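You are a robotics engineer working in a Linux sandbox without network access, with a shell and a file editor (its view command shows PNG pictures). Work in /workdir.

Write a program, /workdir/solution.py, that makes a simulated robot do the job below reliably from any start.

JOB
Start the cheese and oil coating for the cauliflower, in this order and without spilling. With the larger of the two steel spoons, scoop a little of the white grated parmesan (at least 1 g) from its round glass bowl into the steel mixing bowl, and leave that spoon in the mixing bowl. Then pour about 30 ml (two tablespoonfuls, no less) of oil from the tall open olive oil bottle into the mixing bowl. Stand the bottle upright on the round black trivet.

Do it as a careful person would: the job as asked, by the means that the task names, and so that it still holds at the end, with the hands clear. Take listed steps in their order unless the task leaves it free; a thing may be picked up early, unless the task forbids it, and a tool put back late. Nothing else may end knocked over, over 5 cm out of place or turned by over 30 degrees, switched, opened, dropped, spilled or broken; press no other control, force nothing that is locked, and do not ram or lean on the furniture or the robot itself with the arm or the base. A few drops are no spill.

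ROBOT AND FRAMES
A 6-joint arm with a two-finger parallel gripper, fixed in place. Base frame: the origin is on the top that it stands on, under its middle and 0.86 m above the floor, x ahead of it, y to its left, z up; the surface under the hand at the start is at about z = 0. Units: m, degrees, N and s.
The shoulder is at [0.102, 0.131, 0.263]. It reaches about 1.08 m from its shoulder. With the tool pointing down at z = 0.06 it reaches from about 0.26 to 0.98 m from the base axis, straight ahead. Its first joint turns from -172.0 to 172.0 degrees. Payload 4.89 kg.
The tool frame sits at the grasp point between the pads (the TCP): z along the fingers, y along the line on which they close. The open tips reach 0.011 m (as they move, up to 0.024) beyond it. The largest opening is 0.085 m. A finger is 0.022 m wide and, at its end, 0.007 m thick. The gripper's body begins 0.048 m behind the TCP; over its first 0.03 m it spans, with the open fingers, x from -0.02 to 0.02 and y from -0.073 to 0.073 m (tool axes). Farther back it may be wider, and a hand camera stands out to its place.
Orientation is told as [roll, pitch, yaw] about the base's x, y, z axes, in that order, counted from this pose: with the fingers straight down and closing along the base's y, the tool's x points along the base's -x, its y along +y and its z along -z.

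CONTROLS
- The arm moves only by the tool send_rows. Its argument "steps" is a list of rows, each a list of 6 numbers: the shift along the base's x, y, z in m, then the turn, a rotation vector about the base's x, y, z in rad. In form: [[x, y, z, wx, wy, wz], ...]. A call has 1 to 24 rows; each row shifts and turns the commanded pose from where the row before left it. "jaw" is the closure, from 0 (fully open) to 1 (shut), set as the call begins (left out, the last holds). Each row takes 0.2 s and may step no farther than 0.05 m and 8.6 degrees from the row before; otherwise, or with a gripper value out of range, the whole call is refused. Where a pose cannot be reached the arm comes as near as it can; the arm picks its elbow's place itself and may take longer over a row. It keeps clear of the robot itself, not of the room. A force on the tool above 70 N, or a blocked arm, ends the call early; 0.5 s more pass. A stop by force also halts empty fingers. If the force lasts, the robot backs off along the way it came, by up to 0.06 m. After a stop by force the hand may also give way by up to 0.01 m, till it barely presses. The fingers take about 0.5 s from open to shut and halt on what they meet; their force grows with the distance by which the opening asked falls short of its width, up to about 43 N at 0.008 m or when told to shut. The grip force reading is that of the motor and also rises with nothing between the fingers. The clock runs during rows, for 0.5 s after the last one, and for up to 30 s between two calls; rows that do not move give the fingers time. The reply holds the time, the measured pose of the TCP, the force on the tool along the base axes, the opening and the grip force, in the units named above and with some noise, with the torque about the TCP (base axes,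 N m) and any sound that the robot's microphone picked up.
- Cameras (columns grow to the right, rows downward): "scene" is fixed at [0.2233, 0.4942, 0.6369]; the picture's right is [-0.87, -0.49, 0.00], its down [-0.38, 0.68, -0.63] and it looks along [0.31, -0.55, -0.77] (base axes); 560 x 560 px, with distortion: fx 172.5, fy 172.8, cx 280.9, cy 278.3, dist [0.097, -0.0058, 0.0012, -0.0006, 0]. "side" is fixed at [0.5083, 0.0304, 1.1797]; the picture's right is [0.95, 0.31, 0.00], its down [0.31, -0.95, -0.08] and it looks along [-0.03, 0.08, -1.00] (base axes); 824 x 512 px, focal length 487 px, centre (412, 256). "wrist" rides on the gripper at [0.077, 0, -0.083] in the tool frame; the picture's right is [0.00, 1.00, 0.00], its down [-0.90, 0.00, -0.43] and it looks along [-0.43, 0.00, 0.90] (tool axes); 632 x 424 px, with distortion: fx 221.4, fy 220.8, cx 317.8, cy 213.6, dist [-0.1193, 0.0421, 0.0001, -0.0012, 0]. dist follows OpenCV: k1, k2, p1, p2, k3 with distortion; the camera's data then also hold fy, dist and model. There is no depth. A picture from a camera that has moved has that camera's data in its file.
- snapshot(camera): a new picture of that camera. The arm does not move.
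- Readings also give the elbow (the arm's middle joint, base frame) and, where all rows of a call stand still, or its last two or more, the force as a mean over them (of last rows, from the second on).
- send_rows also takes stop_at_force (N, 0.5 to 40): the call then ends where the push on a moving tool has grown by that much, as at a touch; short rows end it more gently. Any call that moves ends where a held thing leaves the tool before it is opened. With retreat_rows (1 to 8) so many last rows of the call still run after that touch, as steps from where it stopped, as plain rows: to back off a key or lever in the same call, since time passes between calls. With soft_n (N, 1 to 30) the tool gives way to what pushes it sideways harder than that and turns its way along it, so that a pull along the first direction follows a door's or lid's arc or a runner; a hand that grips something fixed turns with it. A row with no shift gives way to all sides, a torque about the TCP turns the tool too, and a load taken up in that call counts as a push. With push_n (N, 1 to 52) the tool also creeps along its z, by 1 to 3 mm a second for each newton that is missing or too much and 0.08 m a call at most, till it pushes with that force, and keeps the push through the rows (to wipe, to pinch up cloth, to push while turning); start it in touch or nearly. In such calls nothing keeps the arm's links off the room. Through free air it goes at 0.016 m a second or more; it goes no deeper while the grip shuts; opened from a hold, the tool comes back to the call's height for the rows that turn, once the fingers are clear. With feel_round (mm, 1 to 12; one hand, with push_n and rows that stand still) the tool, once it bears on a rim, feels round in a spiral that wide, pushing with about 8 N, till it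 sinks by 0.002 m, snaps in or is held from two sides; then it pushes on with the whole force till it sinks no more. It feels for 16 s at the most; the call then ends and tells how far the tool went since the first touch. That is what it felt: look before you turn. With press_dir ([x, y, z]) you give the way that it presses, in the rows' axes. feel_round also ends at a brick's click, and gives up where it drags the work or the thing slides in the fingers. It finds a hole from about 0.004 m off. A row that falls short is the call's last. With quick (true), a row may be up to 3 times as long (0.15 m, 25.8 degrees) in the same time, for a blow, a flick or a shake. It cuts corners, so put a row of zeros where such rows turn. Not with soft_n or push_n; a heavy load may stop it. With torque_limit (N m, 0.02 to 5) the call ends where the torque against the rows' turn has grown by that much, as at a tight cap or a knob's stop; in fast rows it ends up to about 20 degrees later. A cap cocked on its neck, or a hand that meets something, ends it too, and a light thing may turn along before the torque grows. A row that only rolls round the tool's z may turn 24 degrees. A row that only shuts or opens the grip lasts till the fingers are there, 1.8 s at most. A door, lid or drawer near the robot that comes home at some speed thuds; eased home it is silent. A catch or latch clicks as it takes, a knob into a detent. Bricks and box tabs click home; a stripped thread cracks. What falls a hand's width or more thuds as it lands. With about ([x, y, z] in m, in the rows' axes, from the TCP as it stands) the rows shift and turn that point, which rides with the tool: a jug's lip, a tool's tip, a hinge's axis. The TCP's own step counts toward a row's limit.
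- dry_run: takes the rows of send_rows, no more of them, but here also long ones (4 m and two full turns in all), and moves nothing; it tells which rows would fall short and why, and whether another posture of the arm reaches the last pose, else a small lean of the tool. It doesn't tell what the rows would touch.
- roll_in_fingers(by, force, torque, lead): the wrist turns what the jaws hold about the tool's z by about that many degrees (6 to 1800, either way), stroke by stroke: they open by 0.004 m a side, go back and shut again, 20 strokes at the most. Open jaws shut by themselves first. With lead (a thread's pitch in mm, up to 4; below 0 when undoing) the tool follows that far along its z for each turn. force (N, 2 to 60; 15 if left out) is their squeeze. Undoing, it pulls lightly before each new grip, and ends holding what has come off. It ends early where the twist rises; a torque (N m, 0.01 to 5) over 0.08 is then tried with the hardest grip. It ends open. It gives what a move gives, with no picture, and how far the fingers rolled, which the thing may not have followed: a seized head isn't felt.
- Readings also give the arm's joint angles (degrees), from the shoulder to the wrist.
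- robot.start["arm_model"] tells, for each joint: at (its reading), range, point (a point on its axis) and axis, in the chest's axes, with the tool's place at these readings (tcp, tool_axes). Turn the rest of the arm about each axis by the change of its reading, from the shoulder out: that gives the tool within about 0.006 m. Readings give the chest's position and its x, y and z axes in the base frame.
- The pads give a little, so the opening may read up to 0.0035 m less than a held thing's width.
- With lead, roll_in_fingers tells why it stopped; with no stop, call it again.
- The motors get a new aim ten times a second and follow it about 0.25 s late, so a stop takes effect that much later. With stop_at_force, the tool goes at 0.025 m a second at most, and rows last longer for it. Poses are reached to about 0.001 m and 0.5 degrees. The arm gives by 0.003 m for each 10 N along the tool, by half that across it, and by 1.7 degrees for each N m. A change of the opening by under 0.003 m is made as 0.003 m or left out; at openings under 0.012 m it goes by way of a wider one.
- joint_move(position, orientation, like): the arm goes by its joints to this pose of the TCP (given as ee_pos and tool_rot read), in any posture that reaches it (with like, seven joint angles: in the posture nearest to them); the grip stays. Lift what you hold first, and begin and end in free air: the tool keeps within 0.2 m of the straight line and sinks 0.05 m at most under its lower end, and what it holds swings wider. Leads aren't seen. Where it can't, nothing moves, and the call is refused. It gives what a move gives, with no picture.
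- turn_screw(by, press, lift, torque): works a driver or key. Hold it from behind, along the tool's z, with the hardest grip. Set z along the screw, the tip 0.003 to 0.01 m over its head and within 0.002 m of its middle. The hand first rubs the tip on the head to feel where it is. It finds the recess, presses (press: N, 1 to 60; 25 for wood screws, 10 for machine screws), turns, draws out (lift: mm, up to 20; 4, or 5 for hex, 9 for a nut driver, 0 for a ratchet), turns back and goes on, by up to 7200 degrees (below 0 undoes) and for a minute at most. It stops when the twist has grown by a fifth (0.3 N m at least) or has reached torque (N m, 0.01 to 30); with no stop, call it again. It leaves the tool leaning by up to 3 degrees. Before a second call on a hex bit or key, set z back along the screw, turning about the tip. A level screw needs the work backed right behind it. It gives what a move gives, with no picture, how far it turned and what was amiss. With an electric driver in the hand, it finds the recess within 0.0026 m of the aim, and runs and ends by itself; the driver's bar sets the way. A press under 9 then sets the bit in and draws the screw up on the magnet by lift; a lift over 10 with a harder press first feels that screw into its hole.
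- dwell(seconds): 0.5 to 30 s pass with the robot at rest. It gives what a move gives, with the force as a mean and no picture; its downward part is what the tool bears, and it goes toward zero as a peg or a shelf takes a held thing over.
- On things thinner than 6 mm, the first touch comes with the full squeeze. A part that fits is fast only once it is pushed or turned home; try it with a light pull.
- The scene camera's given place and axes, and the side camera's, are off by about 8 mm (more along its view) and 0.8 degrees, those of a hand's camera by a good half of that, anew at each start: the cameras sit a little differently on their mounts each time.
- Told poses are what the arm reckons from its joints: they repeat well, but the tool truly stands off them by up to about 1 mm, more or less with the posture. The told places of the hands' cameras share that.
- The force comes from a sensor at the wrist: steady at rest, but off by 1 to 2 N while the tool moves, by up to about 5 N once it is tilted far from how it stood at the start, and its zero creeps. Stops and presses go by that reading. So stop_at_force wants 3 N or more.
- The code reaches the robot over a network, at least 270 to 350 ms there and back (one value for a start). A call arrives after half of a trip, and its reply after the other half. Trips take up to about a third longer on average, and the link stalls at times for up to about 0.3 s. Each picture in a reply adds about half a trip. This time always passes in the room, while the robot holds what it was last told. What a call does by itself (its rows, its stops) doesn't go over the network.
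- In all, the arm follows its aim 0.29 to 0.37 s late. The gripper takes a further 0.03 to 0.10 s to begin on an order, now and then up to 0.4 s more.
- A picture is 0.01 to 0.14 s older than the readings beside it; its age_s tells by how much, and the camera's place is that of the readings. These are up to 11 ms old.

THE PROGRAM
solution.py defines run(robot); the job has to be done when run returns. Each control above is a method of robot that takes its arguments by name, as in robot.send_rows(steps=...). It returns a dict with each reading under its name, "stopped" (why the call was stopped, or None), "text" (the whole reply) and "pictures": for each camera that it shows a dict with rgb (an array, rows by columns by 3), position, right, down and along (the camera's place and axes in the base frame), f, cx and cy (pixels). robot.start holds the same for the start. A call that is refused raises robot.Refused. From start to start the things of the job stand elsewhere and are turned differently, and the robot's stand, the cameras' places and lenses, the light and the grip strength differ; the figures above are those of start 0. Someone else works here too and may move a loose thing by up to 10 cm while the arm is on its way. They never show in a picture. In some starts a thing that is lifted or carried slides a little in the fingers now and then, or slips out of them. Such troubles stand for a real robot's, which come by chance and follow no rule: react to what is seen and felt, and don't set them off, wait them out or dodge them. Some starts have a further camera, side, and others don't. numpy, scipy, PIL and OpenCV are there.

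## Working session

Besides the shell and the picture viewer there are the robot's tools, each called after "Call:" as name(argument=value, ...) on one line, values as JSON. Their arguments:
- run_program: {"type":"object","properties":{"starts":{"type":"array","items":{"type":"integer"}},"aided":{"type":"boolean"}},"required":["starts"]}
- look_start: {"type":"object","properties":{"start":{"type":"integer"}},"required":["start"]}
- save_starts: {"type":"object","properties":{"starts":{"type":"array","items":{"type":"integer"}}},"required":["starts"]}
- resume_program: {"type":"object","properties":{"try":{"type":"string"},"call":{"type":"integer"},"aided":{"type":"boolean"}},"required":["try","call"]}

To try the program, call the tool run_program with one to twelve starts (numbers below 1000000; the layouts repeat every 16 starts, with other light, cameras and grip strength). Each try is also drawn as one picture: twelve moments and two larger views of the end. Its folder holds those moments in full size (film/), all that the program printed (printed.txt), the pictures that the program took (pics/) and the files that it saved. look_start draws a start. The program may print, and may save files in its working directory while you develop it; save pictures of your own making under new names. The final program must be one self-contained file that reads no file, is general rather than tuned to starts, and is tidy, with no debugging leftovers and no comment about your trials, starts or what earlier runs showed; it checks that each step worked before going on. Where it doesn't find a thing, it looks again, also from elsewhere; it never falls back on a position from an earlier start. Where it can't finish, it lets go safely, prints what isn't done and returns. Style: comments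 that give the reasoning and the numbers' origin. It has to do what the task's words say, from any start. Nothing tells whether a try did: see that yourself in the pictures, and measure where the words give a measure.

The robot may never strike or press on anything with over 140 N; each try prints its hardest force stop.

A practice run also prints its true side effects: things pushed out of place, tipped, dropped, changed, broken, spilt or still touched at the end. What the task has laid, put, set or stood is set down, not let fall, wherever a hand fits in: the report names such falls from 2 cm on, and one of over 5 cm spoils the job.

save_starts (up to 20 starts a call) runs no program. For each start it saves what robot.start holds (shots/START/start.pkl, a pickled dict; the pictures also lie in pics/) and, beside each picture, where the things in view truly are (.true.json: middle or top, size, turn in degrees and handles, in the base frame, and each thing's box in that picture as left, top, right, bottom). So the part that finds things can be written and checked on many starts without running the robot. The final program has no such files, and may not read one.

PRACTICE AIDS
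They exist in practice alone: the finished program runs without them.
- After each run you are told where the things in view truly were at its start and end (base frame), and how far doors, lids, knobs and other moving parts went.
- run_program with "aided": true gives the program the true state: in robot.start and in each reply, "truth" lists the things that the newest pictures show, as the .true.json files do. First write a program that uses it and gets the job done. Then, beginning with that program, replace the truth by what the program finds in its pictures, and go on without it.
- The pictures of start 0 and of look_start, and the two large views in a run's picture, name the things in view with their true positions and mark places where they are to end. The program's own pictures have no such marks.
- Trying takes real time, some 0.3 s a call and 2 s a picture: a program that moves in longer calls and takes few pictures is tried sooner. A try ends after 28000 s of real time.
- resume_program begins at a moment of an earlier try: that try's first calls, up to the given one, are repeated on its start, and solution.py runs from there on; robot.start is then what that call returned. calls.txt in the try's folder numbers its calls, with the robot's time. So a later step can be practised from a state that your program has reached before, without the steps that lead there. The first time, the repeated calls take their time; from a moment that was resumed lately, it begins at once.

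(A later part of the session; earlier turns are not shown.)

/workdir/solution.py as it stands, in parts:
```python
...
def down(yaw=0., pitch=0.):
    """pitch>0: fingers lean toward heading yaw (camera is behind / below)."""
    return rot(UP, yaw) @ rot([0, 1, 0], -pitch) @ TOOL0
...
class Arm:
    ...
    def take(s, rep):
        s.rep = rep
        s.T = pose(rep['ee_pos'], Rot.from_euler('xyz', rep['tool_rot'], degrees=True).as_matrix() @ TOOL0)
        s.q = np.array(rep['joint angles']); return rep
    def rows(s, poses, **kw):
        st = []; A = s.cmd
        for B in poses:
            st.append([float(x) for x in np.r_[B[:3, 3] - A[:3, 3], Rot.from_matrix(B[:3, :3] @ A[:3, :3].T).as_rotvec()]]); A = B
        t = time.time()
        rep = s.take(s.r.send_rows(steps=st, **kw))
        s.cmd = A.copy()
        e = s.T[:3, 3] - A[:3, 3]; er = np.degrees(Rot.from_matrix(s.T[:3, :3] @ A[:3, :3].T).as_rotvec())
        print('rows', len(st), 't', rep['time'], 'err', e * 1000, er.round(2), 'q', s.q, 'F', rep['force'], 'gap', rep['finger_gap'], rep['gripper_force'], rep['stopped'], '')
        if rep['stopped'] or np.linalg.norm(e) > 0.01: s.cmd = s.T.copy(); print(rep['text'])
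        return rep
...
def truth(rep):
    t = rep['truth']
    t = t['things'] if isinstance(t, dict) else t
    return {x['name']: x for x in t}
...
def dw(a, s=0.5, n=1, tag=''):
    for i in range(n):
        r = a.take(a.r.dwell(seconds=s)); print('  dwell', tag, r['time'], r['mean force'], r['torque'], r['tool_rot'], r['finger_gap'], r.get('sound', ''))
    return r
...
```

```bash
cd /workdir/runs; for d in 011_*; do echo $d; grep '^@' $d/log.txt; done
```

```text
011_start0
@ -0.033 15 1.0 shut F42 0,0,0 t1 g10.6 | up 0,0,0 t1 g10.6 | up2 0,0,0 t1 g10.6 | rest 0,0,0 t1 g10.6 | tilt -2,0,2 t53 g10.3 | back -2,0,2 t3 g10.3 | side -5,0,5 t8 g10.3 | back -5,0,5 t8 g10.3
@ -0.02 6 1.0 shut F43 0,0,0 t4 g9.5 | up 0,0,0 t4 g9.5 | up2 1,0,0 t4 g9.5 | rest 1,0,0 t4 g9.5 | tilt 0,0,1 t50 g9.5 | back 0,0,1 t4 g9.5 | side 0,1,1 t3 g9.5 | back 0,0,0 t3 g9.5
@ -0.02 6 0.93 shut F12 0,0,0 t3 g9.5 | up 0,0,0 t3 g9.5 | up2 0,0,1 t3 g9.5 | rest 0,0,0 t3 g9.5 | tilt 0,-1,1 t50 g9.5 | back -28,5,99 t17 g5.3 | side 14,-190,103 t17 g5.3 | back -29,5,98 t17 g5.3
@ 0.0 8 1.0 shut F43 0,0,0 t15 g7.6 | up 0,0,0 t15 g7.6 | up2 0,0,0 t16 g7.6 | rest 0,0,0 t16 g7.6 | tilt -1,0,0 t53 g7.6 | back 0,0,0 t16 g7.6 | side 0,0,0 t16 g7.6 | back -1,0,0 t16 g7.6
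011_start16
@ -0.02 6 1.0 shut F33 0,0,0 t1 g9.5 | up 0,0,0 t1 g9.5 | up2 0,-1,1 t1 g9.5 | rest 0,0,0 t1 g9.5 | tilt -1,0,0 t50 g9.5 | back 0,0,0 t1 g9.5 | side 0,0,1 t1 g9.5 | back 0,0,0 t1 g9.5
@ -0.02 6 0.93 shut F13 0,0,0 t1 g9.5 | up 0,1,0 t1 g9.5 | up2 -1,1,0 t1 g9.5 | rest -1,0,0 t1 g9.5 | tilt -1,0,0 t50 g9.5 | back 0,0,0 t2 g9.5 | side -1,1,0 t2 g9.5 | back 0,0,0 t2 g9.5
@ 0.0 8 1.0 shut F34 0,0,0 t0 g7.6 | up -1,1,0 t0 g7.6 | up2 0,0,1 t0 g7.6 | rest 0,0,1 t0 g7.6 | tilt 0,1,1 t50 g7.6 | back 0,0,0 t0 g7.6 | side 0,0,0 t0 g7.6 | back -1,0,1 t5 g7.6
@ -0.033 15 1.0 shut F33 0,0,0 t2 g10.6 | up 1,0,1 t2 g10.6 | up2 0,0,0 t2 g10.6 | rest 1,0,0 t2 g10.6 | tilt 1,0,1 t50 g10.6 | back 0,-1,1 t2 g10.6 | side 0,0,1 t2 g10.6 | back -1,0,2 t3 g10.6
011_start32
@ -0.02 6 0.93 shut F27 0,0,0 t1 g9.7 | up 0,0,0 t1 g9.7 | up2 0,0,0 t1 g9.7 | rest 0,0,0 t1 g9.7 | tilt 0,0,0 t50 g9.7 | back 0,-1,0 t1 g9.7 | side 1,0,0 t1 g9.7 | back 0,-1,0 t1 g9.7
@ 0.0 8 1.0 shut F39 0,0,0 t0 g7.4 | up 0,0,1 t0 g7.4 | up2 0,0,0 t0 g7.4 | rest 0,0,-1 t0 g7.4 | tilt 0,-1,0 t50 g7.4 | back 0,-1,0 t1 g7.4 | side 0,0,0 t1 g7.4 | back -1,0,0 t4 g7.4
@ -0.033 15 1.0 shut F39 0,0,0 t1 g10.9 | up 0,0,-1 t1 g10.9 | up2 -1,0,0 t1 g10.9 | rest -1,0,0 t1 g10.9 | tilt -1,0,0 t50 g10.9 | back -1,0,0 t1 g10.9 | side -1,0,0 t1 g10.9 | back -1,-1,0 t1 g10.9
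@ -0.02 6 1.0 shut F39 0,0,0 t0 g9.7 | up 0,0,0 t0 g9.7 | up2 -1,0,0 t0 g9.7 | rest -1,0,0 t0 g9.7 | tilt -1,0,0 t50 g9.7 | back 0,0,0 t1 g9.7 | side -1,-1,0 t1 g9.7 | back 0,0,0 t1 g9.7
011_start48
@ 0.0 8 1.0 shut F32 0,0,0 t2 g7.6 | up 0,0,0 t2 g7.6 | up2 0,0,0 t2 g7.6 | rest 0,0,0 t2 g7.6 | tilt -1,0,-1 t50 g7.6 | back 1,0,0 t2 g7.6 | side 0,0,0 t2 g7.6 | back 0,0,0 t2 g7.6
@ -0.033 15 1.0 shut F33 0,0,0 t0 g10.8 | up 0,0,0 t0 g10.8 | up2 0,0,0 t0 g10.8 | rest 0,1,0 t0 g10.8 | tilt -1,1,0 t50 g10.8 | back 0,0,1 t0 g10.8 | side 0,1,1 t0 g10.8 | back 0,0,1 t0 g10.8
@ -0.02 6 1.0 shut F32 0,0,0 t0 g9.7 | up 1,0,0 t0 g9.7 | up2 0,0,0 t0 g9.7 | rest 0,0,1 t0 g9.7 | tilt 0,0,0 t50 g9.7 | back 0,0,0 t0 g9.7 | side 1,0,1 t0 g9.7 | back 0,-1,0 t0 g9.7
@ -0.02 6 0.93 shut F9 0,0,0 t3 g9.7 | up 0,0,0 t3 g9.7 | up2 0,0,1 t3 g9.7 | rest 0,0,1 t3 g9.7 | tilt -1,0,0 t51 g9.7 | back -1,0,1 t3 g9.7 | side 0,0,1 t3 g9.7 | back -1,0,1 t3 g9.7
011_start64
@ -0.033 15 1.0 shut F33 0,0,0 t0 g10.9 | up -1,0,0 t0 g10.9 | up2 -1,0,0 t0 g10.9 | rest -1,0,0 t0 g10.9 | tilt 34,1,48 t65 g11.2 | back 9,6,155 t17 g0.0
@ -0.02 6 1.0 shut F33 0,0,0 t16 g9.5 | up 0,0,0 t16 g9.5 | up2 0,-1,0 t16 g9.5 | rest 0,-1,0 t16 g9.5 | tilt 0,0,0 t53 g9.5 | back 0,0,0 t16 g9.5 | side 0,0,0 t16 g9.5 | back 0,-1,0 t21 g9.2
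@ -0.02 6 0.93 shut F24 0,0,0 t14 g9.5 | up 0,0,0 t14 g9.5 | up2 1,0,0 t14 g9.5 | rest 1,0,0 t14 g9.5 | tilt 1,0,0 t52 g9.5 | back 0,0,0 t16 g9.5 | side 1,0,1 t16 g9.5 | back 0,1,1 t17 g9.5
@ 0.0 8 1.0 shut F33 0,0,0 t17 g7.6 | up -1,0,0 t17 g7.6 | up2 0,0,0 t17 g7.6 | rest 0,0,0 t17 g7.6 | tilt 0,0,0 t53 g7.6 | back 0,1,0 t17 g7.6 | side -1,0,1 t17 g7.6 | back 0,0,0 t17 g7.6
011_start80
@ -0.02 6 1.0 shut F24 0,0,0 t1 g9.6 | up 0,0,0 t1 g9.6 | up2 0,0,0 t1 g9.6 | rest 0,0,-1 t1 g9.6 | tilt 1,-1,0 t50 g9.6 | back 0,-1,0 t1 g9.6 | side 0,0,0 t1 g9.6 | back 1,-1,1 t1 g9.6
@ -0.02 6 0.93 shut F15 0,0,0 t1 g9.6 | up 0,0,0 t1 g9.6 | up2 0,0,0 t1 g9.6 | rest -1,0,0 t1 g9.6 | tilt 27,-2,126 t14 g5.2 | back -43,-3,97 t14 g5.2 | side 1,-198,101 t14 g5.2 | back -43,-3,96 t14 g5.2
@ 0.0 8 1.0 shut F23 0,0,0 t14 g7.6 | up -8,4,29 t1 g0.0
@ -0.033 15 1.0 shut F23 0,0,0 t2 g10.8 | up 0,0,0 t2 g10.8 | up2 0,0,-1 t2 g10.8 | rest 0,0,0 t2 g10.8 | tilt -2,0,2 t53 g10.4 | back -6,-1,6 t11 g10.4 | side -8,-1,8 t13 g10.4 | back -7,0,8 t13 g10.4
```

```bash
cd /workdir
cat > dev/p1_arm.py <<'E'
import cv2
import numpy as np
from scipy.optimize import least_squares, minimize
from scipy.spatial.transform import Rotation


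class Trouble(Exception):
    """A step did not work out; the message says what was seen or felt."""


# ---------------------------------------------------------------- geometry

X, Y, UP = np.eye(3)
TOOL_AT_ZERO = np.diag([-1.0, 1.0, -1.0])     # the tool's axes where tool_rot reads 0, 0, 0


def sin(degrees):
    return np.sin(np.radians(degrees))


def cos(degrees):
    return np.cos(np.radians(degrees))


def wrap(degrees, period=360.0):
    return (degrees + period / 2) % period - period / 2


def heading(azimuth):
    return np.stack([cos(azimuth), sin(azimuth), np.zeros(np.shape(azimuth))], -1)


def azimuth_of(vector):
    return np.degrees(np.arctan2(vector[1], vector[0]))


def flat(point):
    return np.array([point[0], point[1], 0.0])


def turn(axis, degrees):
    return Rotation.from_rotvec(np.radians(degrees) * np.asarray(axis, float)).as_matrix()


def pose(position, axes):
    T = np.eye(4)
    T[:3, :3], T[:3, 3] = axes, position
    return T


def shifted(T, by):
    return pose(T[:3, 3] + by, T[:3, :3])


def apply(T, points):
    return points @ T[:3, :3].T + T[:3, 3]


def step_between(A, B):
    """Shift (m) and rotation vector (rad) that lead from pose A to pose B, in base axes."""
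    return B[:3, 3] - A[:3, 3], Rotation.from_matrix(B[:3, :3] @ A[:3, :3].T).as_rotvec()


def apart(A, B):
    """Distance (m) and angle (degrees) between two poses."""
    shift, spin = step_between(A, B)
    return np.linalg.norm(shift), np.degrees(np.linalg.norm(spin))


def blend(A, B, share):
    shift, spin = step_between(A, B)
    return pose(A[:3, 3] + share * shift, Rotation.from_rotvec(share * spin).as_matrix() @ A[:3, :3])


def line(A, B, count=6):
    return [blend(A, B, share) for share in np.linspace(0, 1, count)]


def fingers_down(azimuth, lean=0.0):
    """Tool axes with the fingers leaning toward the azimuth and the camera on the far side from it."""
    return turn(UP, azimuth) @ turn(Y, -lean) @ TOOL_AT_ZERO


def fingers_level(azimuth):
    """Tool axes with the fingers level along the azimuth, closing sideways, the camera on top."""
    ahead = heading(azimuth)
    return np.column_stack([UP, np.cross(ahead, UP), ahead])


# ---------------------------------------------------------------- the arm

# Link lengths and joint ranges as arm_model gives them (its third joint is a dummy).
SHOULDER = np.array([0.06, 0.0, 0.263])
UPPER_ARM, FOREARM, WRIST_SIDE, WRIST_DROP, HAND = 0.425, 0.392, 0.134, 0.100, 0.242
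JOINT_RANGE = np.array([[-170, 170], [-95, 112], [2, 164], [-66, 273], [-170, 170], [-175, 175]])
# The wrist has two postures. With level fingers the usual one hangs the forearm's end 0.1 m
# under the tool, in the table; the flipped one carries it 0.1 m above.
USUAL, FLIPPED = 1, -1
CAMERA = np.array([0.077, 0.0, -0.083])       # tool frame, from the robot's description
CAMERA_LEAN = 25.5                            # degrees from the tool's z toward the fingers
FULL_OPENING = 0.085
TIP_REACH = 0.024                             # nearly shut finger tips beyond the TCP
CLUTTER = 0.05                                # dishes and utensils on the table are lower than this


def joints_for(T, posture):
    """The six joint angles for a tool pose, or None where it is out of reach or near a limit."""
    z = T[:3, 2]
    wrist = T[:3, 3] - HAND * z - SHOULDER
    radius = np.hypot(wrist[0], wrist[1])
    if radius < WRIST_SIDE + 0.05:
        return None
    base = azimuth_of(wrist) - np.degrees(np.arcsin(WRIST_SIDE / radius))
    ahead, left = heading(base), heading(base + 90)
    bend = posture * np.degrees(np.arccos(np.clip(z @ left, -1, 1)))
    if not 14 < abs(bend) < 166:              # a stretched wrist is singular
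        return None
    swing = np.degrees(np.arctan2(-posture * z[2], posture * z @ ahead))
    drop = sin(swing) * ahead + cos(swing) * UP
    end = wrist - WRIST_SIDE * left - WRIST_DROP * drop
    stretch = (end @ end - UPPER_ARM ** 2 - FOREARM ** 2) / (2 * UPPER_ARM * FOREARM)
    if abs(stretch) > cos(12):                # so is a stretched elbow
        return None
    elbow = np.degrees(np.arccos(stretch))
    lift = np.degrees(np.arctan2(end @ ahead, end[2])
                      - np.arctan2(FOREARM * sin(elbow), UPPER_ARM + FOREARM * cos(elbow)))
    middle = JOINT_RANGE[3].mean()
    q = np.array([wrap(base), lift, elbow, middle + wrap(lift + elbow + 90 - swing - middle), bend,
                  np.degrees(np.arctan2(T[:3, 0] @ np.cross(drop, z), -T[:3, 0] @ drop))])
    return q if np.all(q > JOINT_RANGE[:, 0] + 4) and np.all(q < JOINT_RANGE[:, 1] - 4) else None


def links(q):
    """The tool's pose for six joint angles, and balls (x, y, z, radius) that wrap forearm and wrist."""
    ahead, left = heading(q[0]), heading(q[0] + 90)
    elbow = SHOULDER + UPPER_ARM * (sin(q[1]) * ahead + cos(q[1]) * UP)
    end = elbow + FOREARM * (sin(q[1] + q[2]) * ahead + cos(q[1] + q[2]) * UP)
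    swing = q[1] + q[2] - q[3] + 90
    drop = sin(swing) * ahead + cos(swing) * UP
    z = sin(q[4]) * (cos(swing) * ahead - sin(swing) * UP) + cos(q[4]) * left
    x = -cos(q[5]) * drop + sin(q[5]) * np.cross(drop, z)
    knee = end + WRIST_SIDE * left
    wrist = knee + WRIST_DROP * drop
    # The housings are 0.08 m thick and their caps stand 0.06 m beyond the axes' crossings.
    centres = [end + share * (elbow - end) for share in (0.15, 0.3, 0.5)]
    centres += [end - 0.025 * left, end + 0.06 * left, knee - 0.025 * drop, knee + 0.04 * drop]
    centres += [wrist + along * z for along in (-0.025, 0.03, 0.08, 0.125)]
    return (pose(wrist + HAND * z, np.column_stack([x, np.cross(z, x), z])),
            np.column_stack([centres, np.full(len(centres), 0.05)]))


def hand_balls(opening):
    """Balls in the tool frame that wrap palm, knuckles and camera, but not the pads."""
    wide = 0.030 + 0.3 * opening              # the knuckles reach 0.073 m when fully open
    return np.array([[0, 0, -0.082, 0.042], [0, wide, -0.04, 0.022], [0, -wide, -0.04, 0.022],
                     [*CAMERA, 0.026], [0.045, 0, -0.105, 0.025]])


def clearance(balls, posts, floor=CLUTTER):
    """Least gap between balls and the floor height or upright cylinders (x, y, radius, height)."""
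    gap = np.min(balls[:, 2] - balls[:, 3]) - floor
    for x, y, radius, height in posts:
        aside = np.maximum(np.hypot(balls[:, 0] - x, balls[:, 1] - y) - radius, 0)
        gap = min(gap, np.min(np.hypot(aside, np.maximum(balls[:, 2] - height, 0)) - balls[:, 3]))
    return gap


def carried(T, balls):
    return np.column_stack([apply(T, balls[:, :3]), balls[:, 3]])


class Arm:
    """Keeps the commanded pose and turns paths of tool poses into calls of send_rows."""

    def __init__(self, robot):
        self.robot = robot
        self.note(robot.start)
        self.aim = self.tool.copy()

    def note(self, reply):
        self.reply = reply
        axes = Rotation.from_euler('xyz', reply['tool_rot'], degrees=True).as_matrix() @ TOOL_AT_ZERO
        self.tool = pose(reply['ee_pos'], axes)
        self.joints = np.delete(reply['joint angles'], 2)
        self.posture = USUAL if self.joints[4] > 0 else FLIPPED
        self.gap = reply['finger_gap']
        return reply

    def send(self, poses, **options):
        """One call with a row for each pose. Tells whether it ran through and the tool arrived."""
        rows = [np.concatenate(step_between(A, B)).tolist() for A, B in zip([self.aim] + poses, poses)]
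        stopped = self.note(self.robot.send_rows(steps=rows, **options))['stopped']
        distance, angle = apart(self.tool, poses[-1])
        arrived = not stopped and distance < 0.008 and angle < 3
        self.aim = (poses[-1] if arrived else self.tool).copy()
        return arrived

    def follow(self, path, speed=0.2, spin=38.0, **options):
        """Pass through the poses at up to speed (m/s) and spin (degrees/s).

        The arm rests between calls, so each call eases in and out by itself.
        """
        path = [self.aim] + list(path)
        spans = np.array([apart(A, B) for A, B in zip(path, path[1:])]) / [speed, spin]
        clock = np.concatenate([[0], np.cumsum(spans.max(1) + 1e-6)])
        calls = int(np.ceil(clock[-1] / 4.2))             # 24 rows of 0.2 s, less the easing
        for call in range(calls):
            count = int(np.ceil(clock[-1] / calls / 0.2)) + 2
            pace = np.minimum(np.minimum(np.arange(count), np.arange(count)[::-1]) + 1, 3)
            times = (call + np.cumsum(pace) / pace.sum()) * clock[-1] / calls
            places = np.interp(times, clock, np.arange(len(path)))
            starts = np.minimum(places.astype(int), len(path) - 2)
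            if not self.send([blend(path[i], path[i + 1], at - i) for i, at in zip(starts, places)], **options):
                return False
        return True

    def go(self, path, speed=0.2, spin=38.0, **options):
        if not self.follow(path, speed, spin, **options):
            raise Trouble(f"the arm did not arrive ({self.reply['stopped'] or 'it fell short'})")

    def grip(self, opening):
        """Set the fingers; an opening of 0 squeezes with all their force."""
        self.send([self.aim] * 2, jaw=float(np.clip(1 - opening / FULL_OPENING, 0, 1)))

    def change_posture(self, T, posture):
        angles = np.degrees(Rotation.from_matrix(T[:3, :3] @ TOOL_AT_ZERO.T).as_euler('xyz'))
        self.note(self.robot.joint_move(position=T[:3, 3].tolist(), orientation=angles.tolist(),
                                        like=np.insert(joints_for(T, posture), 2, 0).tolist()))
        arrived = apart(self.tool, T)[0] < 0.008 and self.posture == posture
        self.aim = (T if arrived else self.tool).copy()
        if not arrived:
            raise Trouble('the wrist did not turn over')

    def bearing(self, seconds=0.5):
        """Mean upward force on the resting tool. Its zero jumps with each move, so only changes count."""
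        return self.note(self.robot.dwell(seconds=seconds))['mean force'][2]

    def swing_to(self, T):
        """The tool's path when all joints turn evenly; it cannot wind up a joint or cross the base."""
        start, goal = joints_for(self.aim, self.posture), joints_for(T, self.posture)
        if goal is None:
            return None
        start = self.joints if start is None else start
        count = 2 + int(np.abs(goal - start).max() / 5)
        return [links(q)[0] for q in np.linspace(start, goal, count)[1:-1]] + [T]


def viewpoint(target, azimuth, distance, slant):
    """Tool pose whose camera faces the target along the azimuth, slant degrees off straight down."""
    axes = fingers_down(azimuth, slant - CAMERA_LEAN)
    sight = sin(slant) * heading(azimuth) - cos(slant) * UP
    return pose(target - distance * sight - axes @ CAMERA, axes)
E
cat > dev/wrap.py <<'E'


# ---- DEV WRAPPER
import builtins, pickle, time as _time, warnings
warnings.filterwarnings('ignore')
np.set_printoptions(precision=4, suppress=True, linewidth=200)
_L = open('log.txt', 'w'); _T0 = _time.time()
def log(*a): builtins.print(*a, file=_L, flush=True)
def print(*a): log('PRINT', *a); builtins.print(*a)
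class _Proxy:
    def __init__(s, r): s._r = r; s.start = r.start; s.Refused = r.Refused; s.n = 0; s.last = r.start; s.tag = ''; s.truth = {}; s._t(r.start)
    def _t(s, rep):
        for t in rep.get('truth', []): s.truth[t['name']] = t
    def __getattr__(s, name):
        f = getattr(s._r, name)
        def g(**k):
            s.n += 1
            try: rep = f(**k)
            except s._r.Refused as e:
                log('#%d %s REFUSED %s' % (s.n, name, e)); raise
            s._t(rep)
            if name == 'snapshot':
                d = dict(rep); d['last'] = {a: b for a, b in s.last.items() if a not in ('pictures', 'truth')}; d['tag'] = s.tag
                pickle.dump(d, open('v%03d%s.pkl' % (s.n, s.tag), 'wb')); log('#%d snap %s' % (s.n, s.tag))
            elif 'ee_pos' in rep:
                s.last = rep
                log('#%d %s%s t=%.1f real=%d p=%s q=%s F=%s gap=%s %s %s' % (s.n, name, len(k['steps']) if 'steps' in k else '', rep['time'], _time.time() - _T0, rep['ee_pos'], [int(x) for x in rep['joint angles']], rep.get('mean force', rep['force']), rep['finger_gap'], rep['stopped'] or '', rep.get('sound', '')))
            return rep
        return g
_run = run
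def run(robot):
    global PROXY
    PROXY = _Proxy(robot); _run(PROXY)
E
cat > dev/e9.py <<'E'
def run(robot):
    a = Arm(robot); tr = robot.truth
    def snap(tag): robot.tag = '_' + tag; robot.snapshot(camera='wrist')
    def c(n): return flat(tr[n]['centre'])
    def posts(): return [(*c('olive oil bottle')[:2], 0.045, 0.29), (*c('small mixing bowl')[:2], 0.08, 0.08)]
    def ok(T, post=USUAL):
        q = joints_for(T, post)
        return q is not None and clearance(np.vstack([links(q)[1], carried(T, hand_balls(0.085))]), posts()) > 0.02
    def visit(cands, tag):
        for T in cands:
            if ok(T, a.posture):
                p = a.swing_to(T)
                if all(ok(x, a.posture) for x in p):
                    a.follow(p); snap(tag); return True
                U = shifted(a.aim, UP * max(0, 0.37 - a.aim[2, 3]))
                if ok(U, a.posture): a.follow([U])
                p = a.swing_to(T)
                if all(ok(x, a.posture) for x in p):
                    a.follow(p); snap(tag); return True
        log('no view', tag)
    a.follow([shifted(a.aim, UP * (0.45 - a.aim[2, 3]))])
    S = [(-70, 0.42, 0.56, 28), (-42, 0.48, 0.50, 38), (-14, 0.36, 0.58, 26), (14, 0.48, 0.50, 38), (42, 0.36, 0.54, 24), (70, 0.36, 0.52, 20)]
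    if a.joints[0] > -20: S = S[::-1]
    for az, r, z, sl in S:
        visit([viewpoint(r * heading(az) + z * UP, az, 0, sl)], 'survey')
    b = c('olive oil bottle'); rad = azimuth_of(b - SHOULDER)
    for d in (-40, 0, 40):
        visit([viewpoint(b + 0.1 * UP, rad + d * k, dist, sl) for k in (1, 0.75) for dist, sl in ((0.43, 40), (0.48, 46), (0.55, 52))], 'bottle')
    for n, dist in (('trivet', 0.35), ('spoon', 0.33), ('spoon', 0.24), ('small mixing bowl', 0.33), ('parmesan bowl', 0.26)):
        p = c(n); r = azimuth_of(p - SHOULDER) + (0 if dist != 0.24 else 70)
        visit([viewpoint(p, r + d, dist + e, sl) for e in (0, 0.1) for sl in (8, 20, 30) for d in (0, -35, 35, -70, -140)], n.split()[0])
    b = c('olive oil bottle'); az = rad + wrap(tr['olive oil bottle']['yaw'] - rad, 90)
    a.follow(a.swing_to(pose(0.55 * heading(rad) + 0.45 * UP, fingers_down(rad))))
    a.change_posture(pose(0.65 * heading(rad) + 0.45 * UP, fingers_level(rad)), FLIPPED)
    for back, z, d in ((0.2, 0.22, 12), (0.13, 0.16, 0)):
        visit([pose(b - back * heading(az + d) + z * UP, fingers_level(az + d))], 'level')
    T = pose(b + 0.125 * UP, fingers_level(az))
    a.follow([shifted(T, -0.06 * heading(az) + 0.01 * UP), T], 0.1); snap('grasp')
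E
cat dev/p1_arm.py dev/e9.py dev/wrap.py > solution.py; cd dev; python3 - <<'E'
exec(open('p1_arm.py').read())
rng=np.random.default_rng(0); n=0
for i in range(2000):
    q=rng.uniform(JOINT_RANGE[:,0],JOINT_RANGE[:,1]); T,_=links(q); r=joints_for(T,1 if q[4]>0 else -1)
    if r is not None:
        assert np.abs(links(r)[0]-T).max()<1e-6; n+=1
print(n, links(np.array([-17.73,-7.74,104.02,96.31,90,-17.75]))[0].round(4))
E
```

```text
1118 [[-1.000e+00 -3.000e-04  5.000e-04  5.128e-01]
 [-3.000e-04  1.000e+00 -2.000e-04 -4.100e-03]
 [-5.000e-04 -2.000e-04 -1.000e+00  3.993e-01]
 [ 0.000e+00  0.000e+00  0.000e+00  1.000e+00]]
```

Call:
run_program(starts=[100,101,102,103,104,105,106,107], aided=true)

```text
start 100: the program ran to its end; ended at 73 s after 37 calls; force stops 0; side effects: none; picture: runs/012_start100/film.png
truly, at the start (base frame, m): spoon middle [0.585, -0.069, 0.009], turned 131.0 degrees; parmesan bowl middle [0.193, 0.34, 0.022], turned 0.0 degrees; small mixing bowl middle [0.368, -0.121, 0.039], turned 150.0 degrees; olive oil bottle middle [0.847, 0.051, 0.144], turned -124.0 degrees; trivet middle [0.66, 0.19, 0.009], turned 0.0 degrees; seasoning dish middle [0.468, 0.132, 0.012], turned -1.0 degrees
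truly, at the end (base frame, m): spoon middle [0.585, -0.069, 0.009], turned 131.0 degrees; parmesan bowl middle [0.193, 0.34, 0.022], turned 0.0 degrees; small mixing bowl middle [0.368, -0.121, 0.039], turned 150.0 degrees; olive oil bottle middle [0.847, 0.051, 0.144], turned -124.0 degrees; trivet middle [0.66, 0.19, 0.009], turned 0.0 degrees; teaspoon middle [0.83, 0.125, 0.007], turned 4.0 degrees; lid middle [0.86, -0.05, 0.01], turned 0.0 degrees; whisk middle [0.965, 0.23, 0.023], turned 92.0 degrees; pastry brush middle [1.035, 0.22, 0.006], turned 88.0 degrees; wooden spoon middle [1.105, 0.22, 0.008], turned 91.0 degrees; garlic dish middle [0.587, 0.326, 0.012], turned -3.0 degrees; seasoning dish middle [0.468, 0.132, 0.012], turned -1.0 degrees
truly, parts that move: dial turns from 0 (shut) to 355 (open) degrees: 0 at the start, 0 to 0 on the way, 0 at the end

start 101: the program ran to its end; ended at 74 s after 38 calls; force stops 0; side effects: none; picture: runs/012_start101/film.png
truly, at the start (base frame, m): spoon middle [0.684, -0.072, 0.009], turned -80.0 degrees; parmesan bowl middle [0.193, 0.34, 0.022], turned 0.0 degrees; small mixing bowl middle [0.384, -0.039, 0.039], turned 8.0 degrees; olive oil bottle middle [0.853, 0.034, 0.144], turned 14.0 degrees; trivet middle [0.66, 0.19, 0.009], turned 0.0 degrees; seasoning dish middle [0.468, 0.132, 0.012], turned -1.0 degrees; pepper dish middle [0.348, 0.138, 0.012], turned 0.0 degrees
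truly, at the end (base frame, m): spoon middle [0.684, -0.072, 0.009], turned -80.0 degrees; parmesan bowl middle [0.193, 0.34, 0.022], turned 0.0 degrees; small mixing bowl middle [0.384, -0.039, 0.039], turned 8.0 degrees; olive oil bottle middle [0.853, 0.034, 0.144], turned 14.0 degrees; trivet middle [0.66, 0.19, 0.009], turned 0.0 degrees; lid middle [0.86, -0.05, 0.01], turned 0.0 degrees; teaspoon middle [0.83, 0.125, 0.007], turned 4.0 degrees; whisk middle [0.965, 0.23, 0.023], turned 92.0 degrees; pastry brush middle [1.035, 0.22, 0.006], turned 88.0 degrees; wooden spoon middle [1.105, 0.22, 0.008], turned 91.0 degrees; garlic dish middle [0.587, 0.326, 0.012], turned -3.0 degrees; seasoning dish middle [0.468, 0.132, 0.012], turned -1.0 degrees
truly, parts that move: dial turns from 0 (shut) to 355 (open) degrees: 0 at the start, 0 to 0 on the way, 0 at the end

start 102: the program ran to its end; ended at 73 s after 37 calls; force stops 0; side effects: none; picture: runs/012_start102/film.png
truly, at the start (base frame, m): spoon middle [0.597, -0.006, 0.009], turned -119.0 degrees; parmesan bowl middle [0.193, 0.34, 0.022], turned 0.0 degrees; small mixing bowl middle [0.383, -0.104, 0.039], turned -71.0 degrees; olive oil bottle middle [0.845, 0.032, 0.144], turned -105.0 degrees; trivet middle [0.66, 0.19, 0.009], turned 0.0 degrees; seasoning dish middle [0.468, 0.132, 0.012], turned -1.0 degrees; pepper dish middle [0.348, 0.138, 0.012], turned 0.0 degrees
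truly, at the end (base frame, m): spoon middle [0.597, -0.006, 0.009], turned -119.0 degrees; parmesan bowl middle [0.193, 0.34, 0.022], turned 0.0 degrees; small mixing bowl middle [0.383, -0.104, 0.039], turned -71.0 degrees; olive oil bottle middle [0.845, 0.032, 0.144], turned -105.0 degrees; trivet middle [0.66, 0.19, 0.009], turned 0.0 degrees; lid middle [0.86, -0.05, 0.01], turned 0.0 degrees; teaspoon middle [0.83, 0.125, 0.007], turned 4.0 degrees; whisk middle [0.965, 0.23, 0.023], turned 92.0 degrees; pastry brush middle [1.035, 0.22, 0.006], turned 88.0 degrees; wooden spoon middle [1.105, 0.22, 0.008], turned 91.0 degrees; seasoning dish middle [0.468, 0.132, 0.012], turned -1.0 degrees; garlic dish middle [0.587, 0.326, 0.012], turned -3.0 degrees
truly, parts that move: dial turns from 0 (shut) to 355 (open) degrees: 0 at the start, 0 to 0 on the way, 0 at the end

start 103: the program ran to its end; ended at 82 s after 39 calls; force stops 0; side effects: none; picture: runs/012_start103/film.png
truly, at the start (base frame, m): spoon middle [0.7, -0.605, 0.009], turned -97.0 degrees; parmesan bowl middle [0.66, -0.038, 0.022], turned -45.0 degrees; small mixing bowl middle [0.448, -0.487, 0.039], turned 83.0 degrees; olive oil bottle middle [0.79, -0.723, 0.144], turned 108.0 degrees; trivet middle [0.884, -0.473, 0.009], turned -45.0 degrees; cauliflower middle [0.545, 0.057, 0.052], turned -45.0 degrees; dial middle [0.707, 0.283, 0.048], turned to 0.0 degrees (shut 0.0, open 355.0); butter pat middle [0.753, -0.11, 0.022]; kitchen timer middle [0.707, 0.283, 0.017], turned -45.0 degrees; butter pat middle [0.725, -0.133, 0.011]; butter bowl middle [0.742, -0.133, 0.021], turned -45.0 degrees; oven glove middle [0.856, 0.094, 0.014], turned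 -43.0 degrees; butter pat middle [0.755, -0.143, 0.016]; salt dish middle [0.552, -0.212, 0.012], turned -46.0 degrees; steel pot middle [0.247, 0.297, 0.139], turned -45.0 degrees
truly, at the end (base frame, m): spoon middle [0.7, -0.605, 0.009], turned -97.0 degrees; parmesan bowl middle [0.66, -0.038, 0.022], turned -45.0 degrees; small mixing bowl middle [0.448, -0.487, 0.039], turned 83.0 degrees; olive oil bottle middle [0.79, -0.723, 0.144], turned 108.0 degrees; trivet middle [0.884, -0.473, 0.009], turned -45.0 degrees; lid middle [0.856, -0.785, 0.01], turned -45.0 degrees; teaspoon middle [0.958, -0.64, 0.007], turned -41.0 degrees; whisk middle [1.128, -0.661, 0.023], turned 47.0 degrees; seasoning dish middle [0.707, -0.379, 0.012], turned -46.0 degrees; pastry brush middle [1.171, -0.717, 0.006], turned 43.0 degrees; garlic dish middle [0.928, -0.325, 0.012], turned -47.0 degrees
truly, parts that move: dial turns from 0 (shut) to 355 (open) degrees: 0 at the start, 0 to 0 on the way, 0 at the end

start 104: the program ran to its end; ended at 81 s after 40 calls; force stops 0; side effects: none; picture: runs/012_start104/film.png
truly, at the start (base frame, m): spoon middle [0.885, -0.063, 0.009], turned 45.0 degrees; parmesan bowl middle [0.495, 0.321, 0.022], turned 180.0 degrees; small mixing bowl middle [0.664, -0.049, 0.039], turned 127.0 degrees; olive oil bottle middle [1.035, -0.063, 0.144], turned -114.0 degrees; trivet middle [0.948, 0.185, 0.009], turned -179.0 degrees
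truly, at the end (base frame, m): spoon middle [0.885, -0.063, 0.009], turned 45.0 degrees; parmesan bowl middle [0.495, 0.321, 0.022], turned 180.0 degrees; small mixing bowl middle [0.664, -0.049, 0.039], turned 127.0 degrees; olive oil bottle middle [1.035, -0.063, 0.144], turned -114.0 degrees; trivet middle [0.948, 0.185, 0.009], turned -179.0 degrees; lid middle [1.16, 0.0, 0.01], turned 0.0 degrees; teaspoon middle [1.13, 0.175, 0.007], turned 4.0 degrees; seasoning dish middle [0.768, 0.182, 0.012], turned -1.0 degrees; whisk middle [1.265, 0.28, 0.023], turned 92.0 degrees
truly, parts that move: dial turns from 0 (shut) to 355 (open) degrees: 0 at the start, 0 to 0 on the way, 0 at the end

start 105: the program ran to its end; ended at 81 s after 39 calls; force stops 0; side effects: none; picture: runs/012_start105/film.png
truly, at the start (base frame, m): spoon middle [0.648, -0.491, 0.009], turned -65.0 degrees; parmesan bowl middle [0.624, -0.003, 0.022], turned -45.0 degrees; small mixing bowl middle [0.468, -0.371, 0.039], turned 25.0 degrees; olive oil bottle middle [0.729, -0.735, 0.144], turned -122.0 degrees; trivet middle [0.849, -0.438, 0.009], turned -45.0 degrees
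truly, at the end (base frame, m): spoon middle [0.648, -0.491, 0.009], turned -65.0 degrees; parmesan bowl middle [0.624, -0.003, 0.022], turned -45.0 degrees; small mixing bowl middle [0.468, -0.371, 0.039], turned 25.0 degrees; olive oil bottle middle [0.729, -0.735, 0.144], turned -122.0 degrees; trivet middle [0.849, -0.438, 0.009], turned -45.0 degrees; lid middle [0.82, -0.75, 0.01], turned -45.0 degrees; teaspoon middle [0.923, -0.605, 0.007], turned -41.0 degrees; whisk middle [1.092, -0.626, 0.023], turned 47.0 degrees; seasoning dish middle [0.672, -0.344, 0.012], turned -46.0 degrees; pastry brush middle [1.135, -0.682, 0.006], turned 43.0 degrees
truly, parts that move: dial turns from 0 (shut) to 355 (open) degrees: 0 at the start, 0 to 0 on the way, 0 at the end

start 106: the program ran to its end; ended at 75 s after 38 calls; force stops 0; side effects: none; picture: runs/012_start106/film.png
truly, at the start (base frame, m): spoon middle [0.451, -0.52, 0.009], turned 20.0 degrees; parmesan bowl middle [0.377, 0.103, 0.022], turned -45.0 degrees; small mixing bowl middle [0.216, -0.286, 0.039], turned 167.0 degrees; olive oil bottle middle [0.636, -0.677, 0.144], turned 61.0 degrees; trivet middle [0.601, -0.332, 0.009], turned -45.0 degrees; seasoning dish middle [0.424, -0.238, 0.012], turned -46.0 degrees; pepper dish middle [0.344, -0.149, 0.012], turned -45.0 degrees; glass oil cup middle [0.551, -0.087, 0.022], turned -45.0 degrees; garlic dish middle [0.645, -0.184, 0.012], turned -48.0 degrees
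truly, at the end (base frame, m): spoon middle [0.451, -0.52, 0.009], turned 20.0 degrees; parmesan bowl middle [0.377, 0.103, 0.022], turned -45.0 degrees; small mixing bowl middle [0.216, -0.286, 0.039], turned 167.0 degrees; olive oil bottle middle [0.636, -0.677, 0.144], turned 61.0 degrees; trivet middle [0.601, -0.332, 0.009], turned -45.0 degrees; lid middle [0.573, -0.643, 0.01], turned -45.0 degrees; teaspoon middle [0.675, -0.499, 0.007], turned -41.0 degrees; whisk middle [0.845, -0.52, 0.023], turned 47.0 degrees; pastry brush middle [0.887, -0.576, 0.006], turned 43.0 degrees; wooden spoon middle [0.937, -0.626, 0.008], turned 46.0 degrees
truly, parts that move: dial turns from 0 (shut) to 355 (open) degrees: 0 at the start, 0 to 0 on the way, 0 at the end

start 107: the program ran to its end; ended at 87 s after 39 calls; force stops 0; side effects: none; picture: runs/012_start107/film.png
truly, at the start (base frame, m): spoon middle [0.639, -0.529, 0.009], turned -123.0 degrees; parmesan bowl middle [0.66, -0.038, 0.022], turned -45.0 degrees; small mixing bowl middle [0.51, -0.398, 0.039], turned 73.0 degrees; olive oil bottle middle [0.727, -0.789, 0.144], turned -28.0 degrees; trivet middle [0.884, -0.473, 0.009], turned -45.0 degrees; salt dish middle [0.552, -0.212, 0.012], turned -46.0 degrees; pepper dish middle [0.627, -0.29, 0.012], turned -45.0 degrees
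truly, at the end (base frame, m): spoon middle [0.639, -0.529, 0.009], turned -123.0 degrees; parmesan bowl middle [0.66, -0.038, 0.022], turned -45.0 degrees; small mixing bowl middle [0.51, -0.398, 0.039], turned 73.0 degrees; olive oil bottle middle [0.727, -0.789, 0.144], turned -28.0 degrees; trivet middle [0.884, -0.473, 0.009], turned -45.0 degrees; lid middle [0.856, -0.785, 0.01], turned -45.0 degrees; teaspoon middle [0.958, -0.64, 0.007], turned -41.0 degrees; whisk middle [1.128, -0.661, 0.023], turned 47.0 degrees; seasoning dish middle [0.707, -0.379, 0.012], turned -46.0 degrees
truly, parts that move: dial turns from 0 (shut) to 355 (open) degrees: 0 at the start, 0 to 0 on the way, 0 at the end
```

```bash
cd /workdir; ls; ls dev runs
```

```text
dev
dump.py
pics
runs
shots
solution.py
start0
dev:
base0.py
e1.py
e2.py
e3.py
e4.py
e5.py
e6.py
e7.py
e8.py
e9.py
mos.py
p1_arm.py
t1.py
vis0.py
wrap.py

runs:
002_start0
003_start0
004_start0
005_start0
005_start4
005_start5
005_start6
006_start0
007_start0
008_start0
009_start0
010_start0
010_start16
010_start32
011_start0
011_start16
011_start32
011_start48
011_start64
011_start80
012_start100
012_start101
012_start102
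012_start103
012_start104
012_start105
012_start106
012_start107
```

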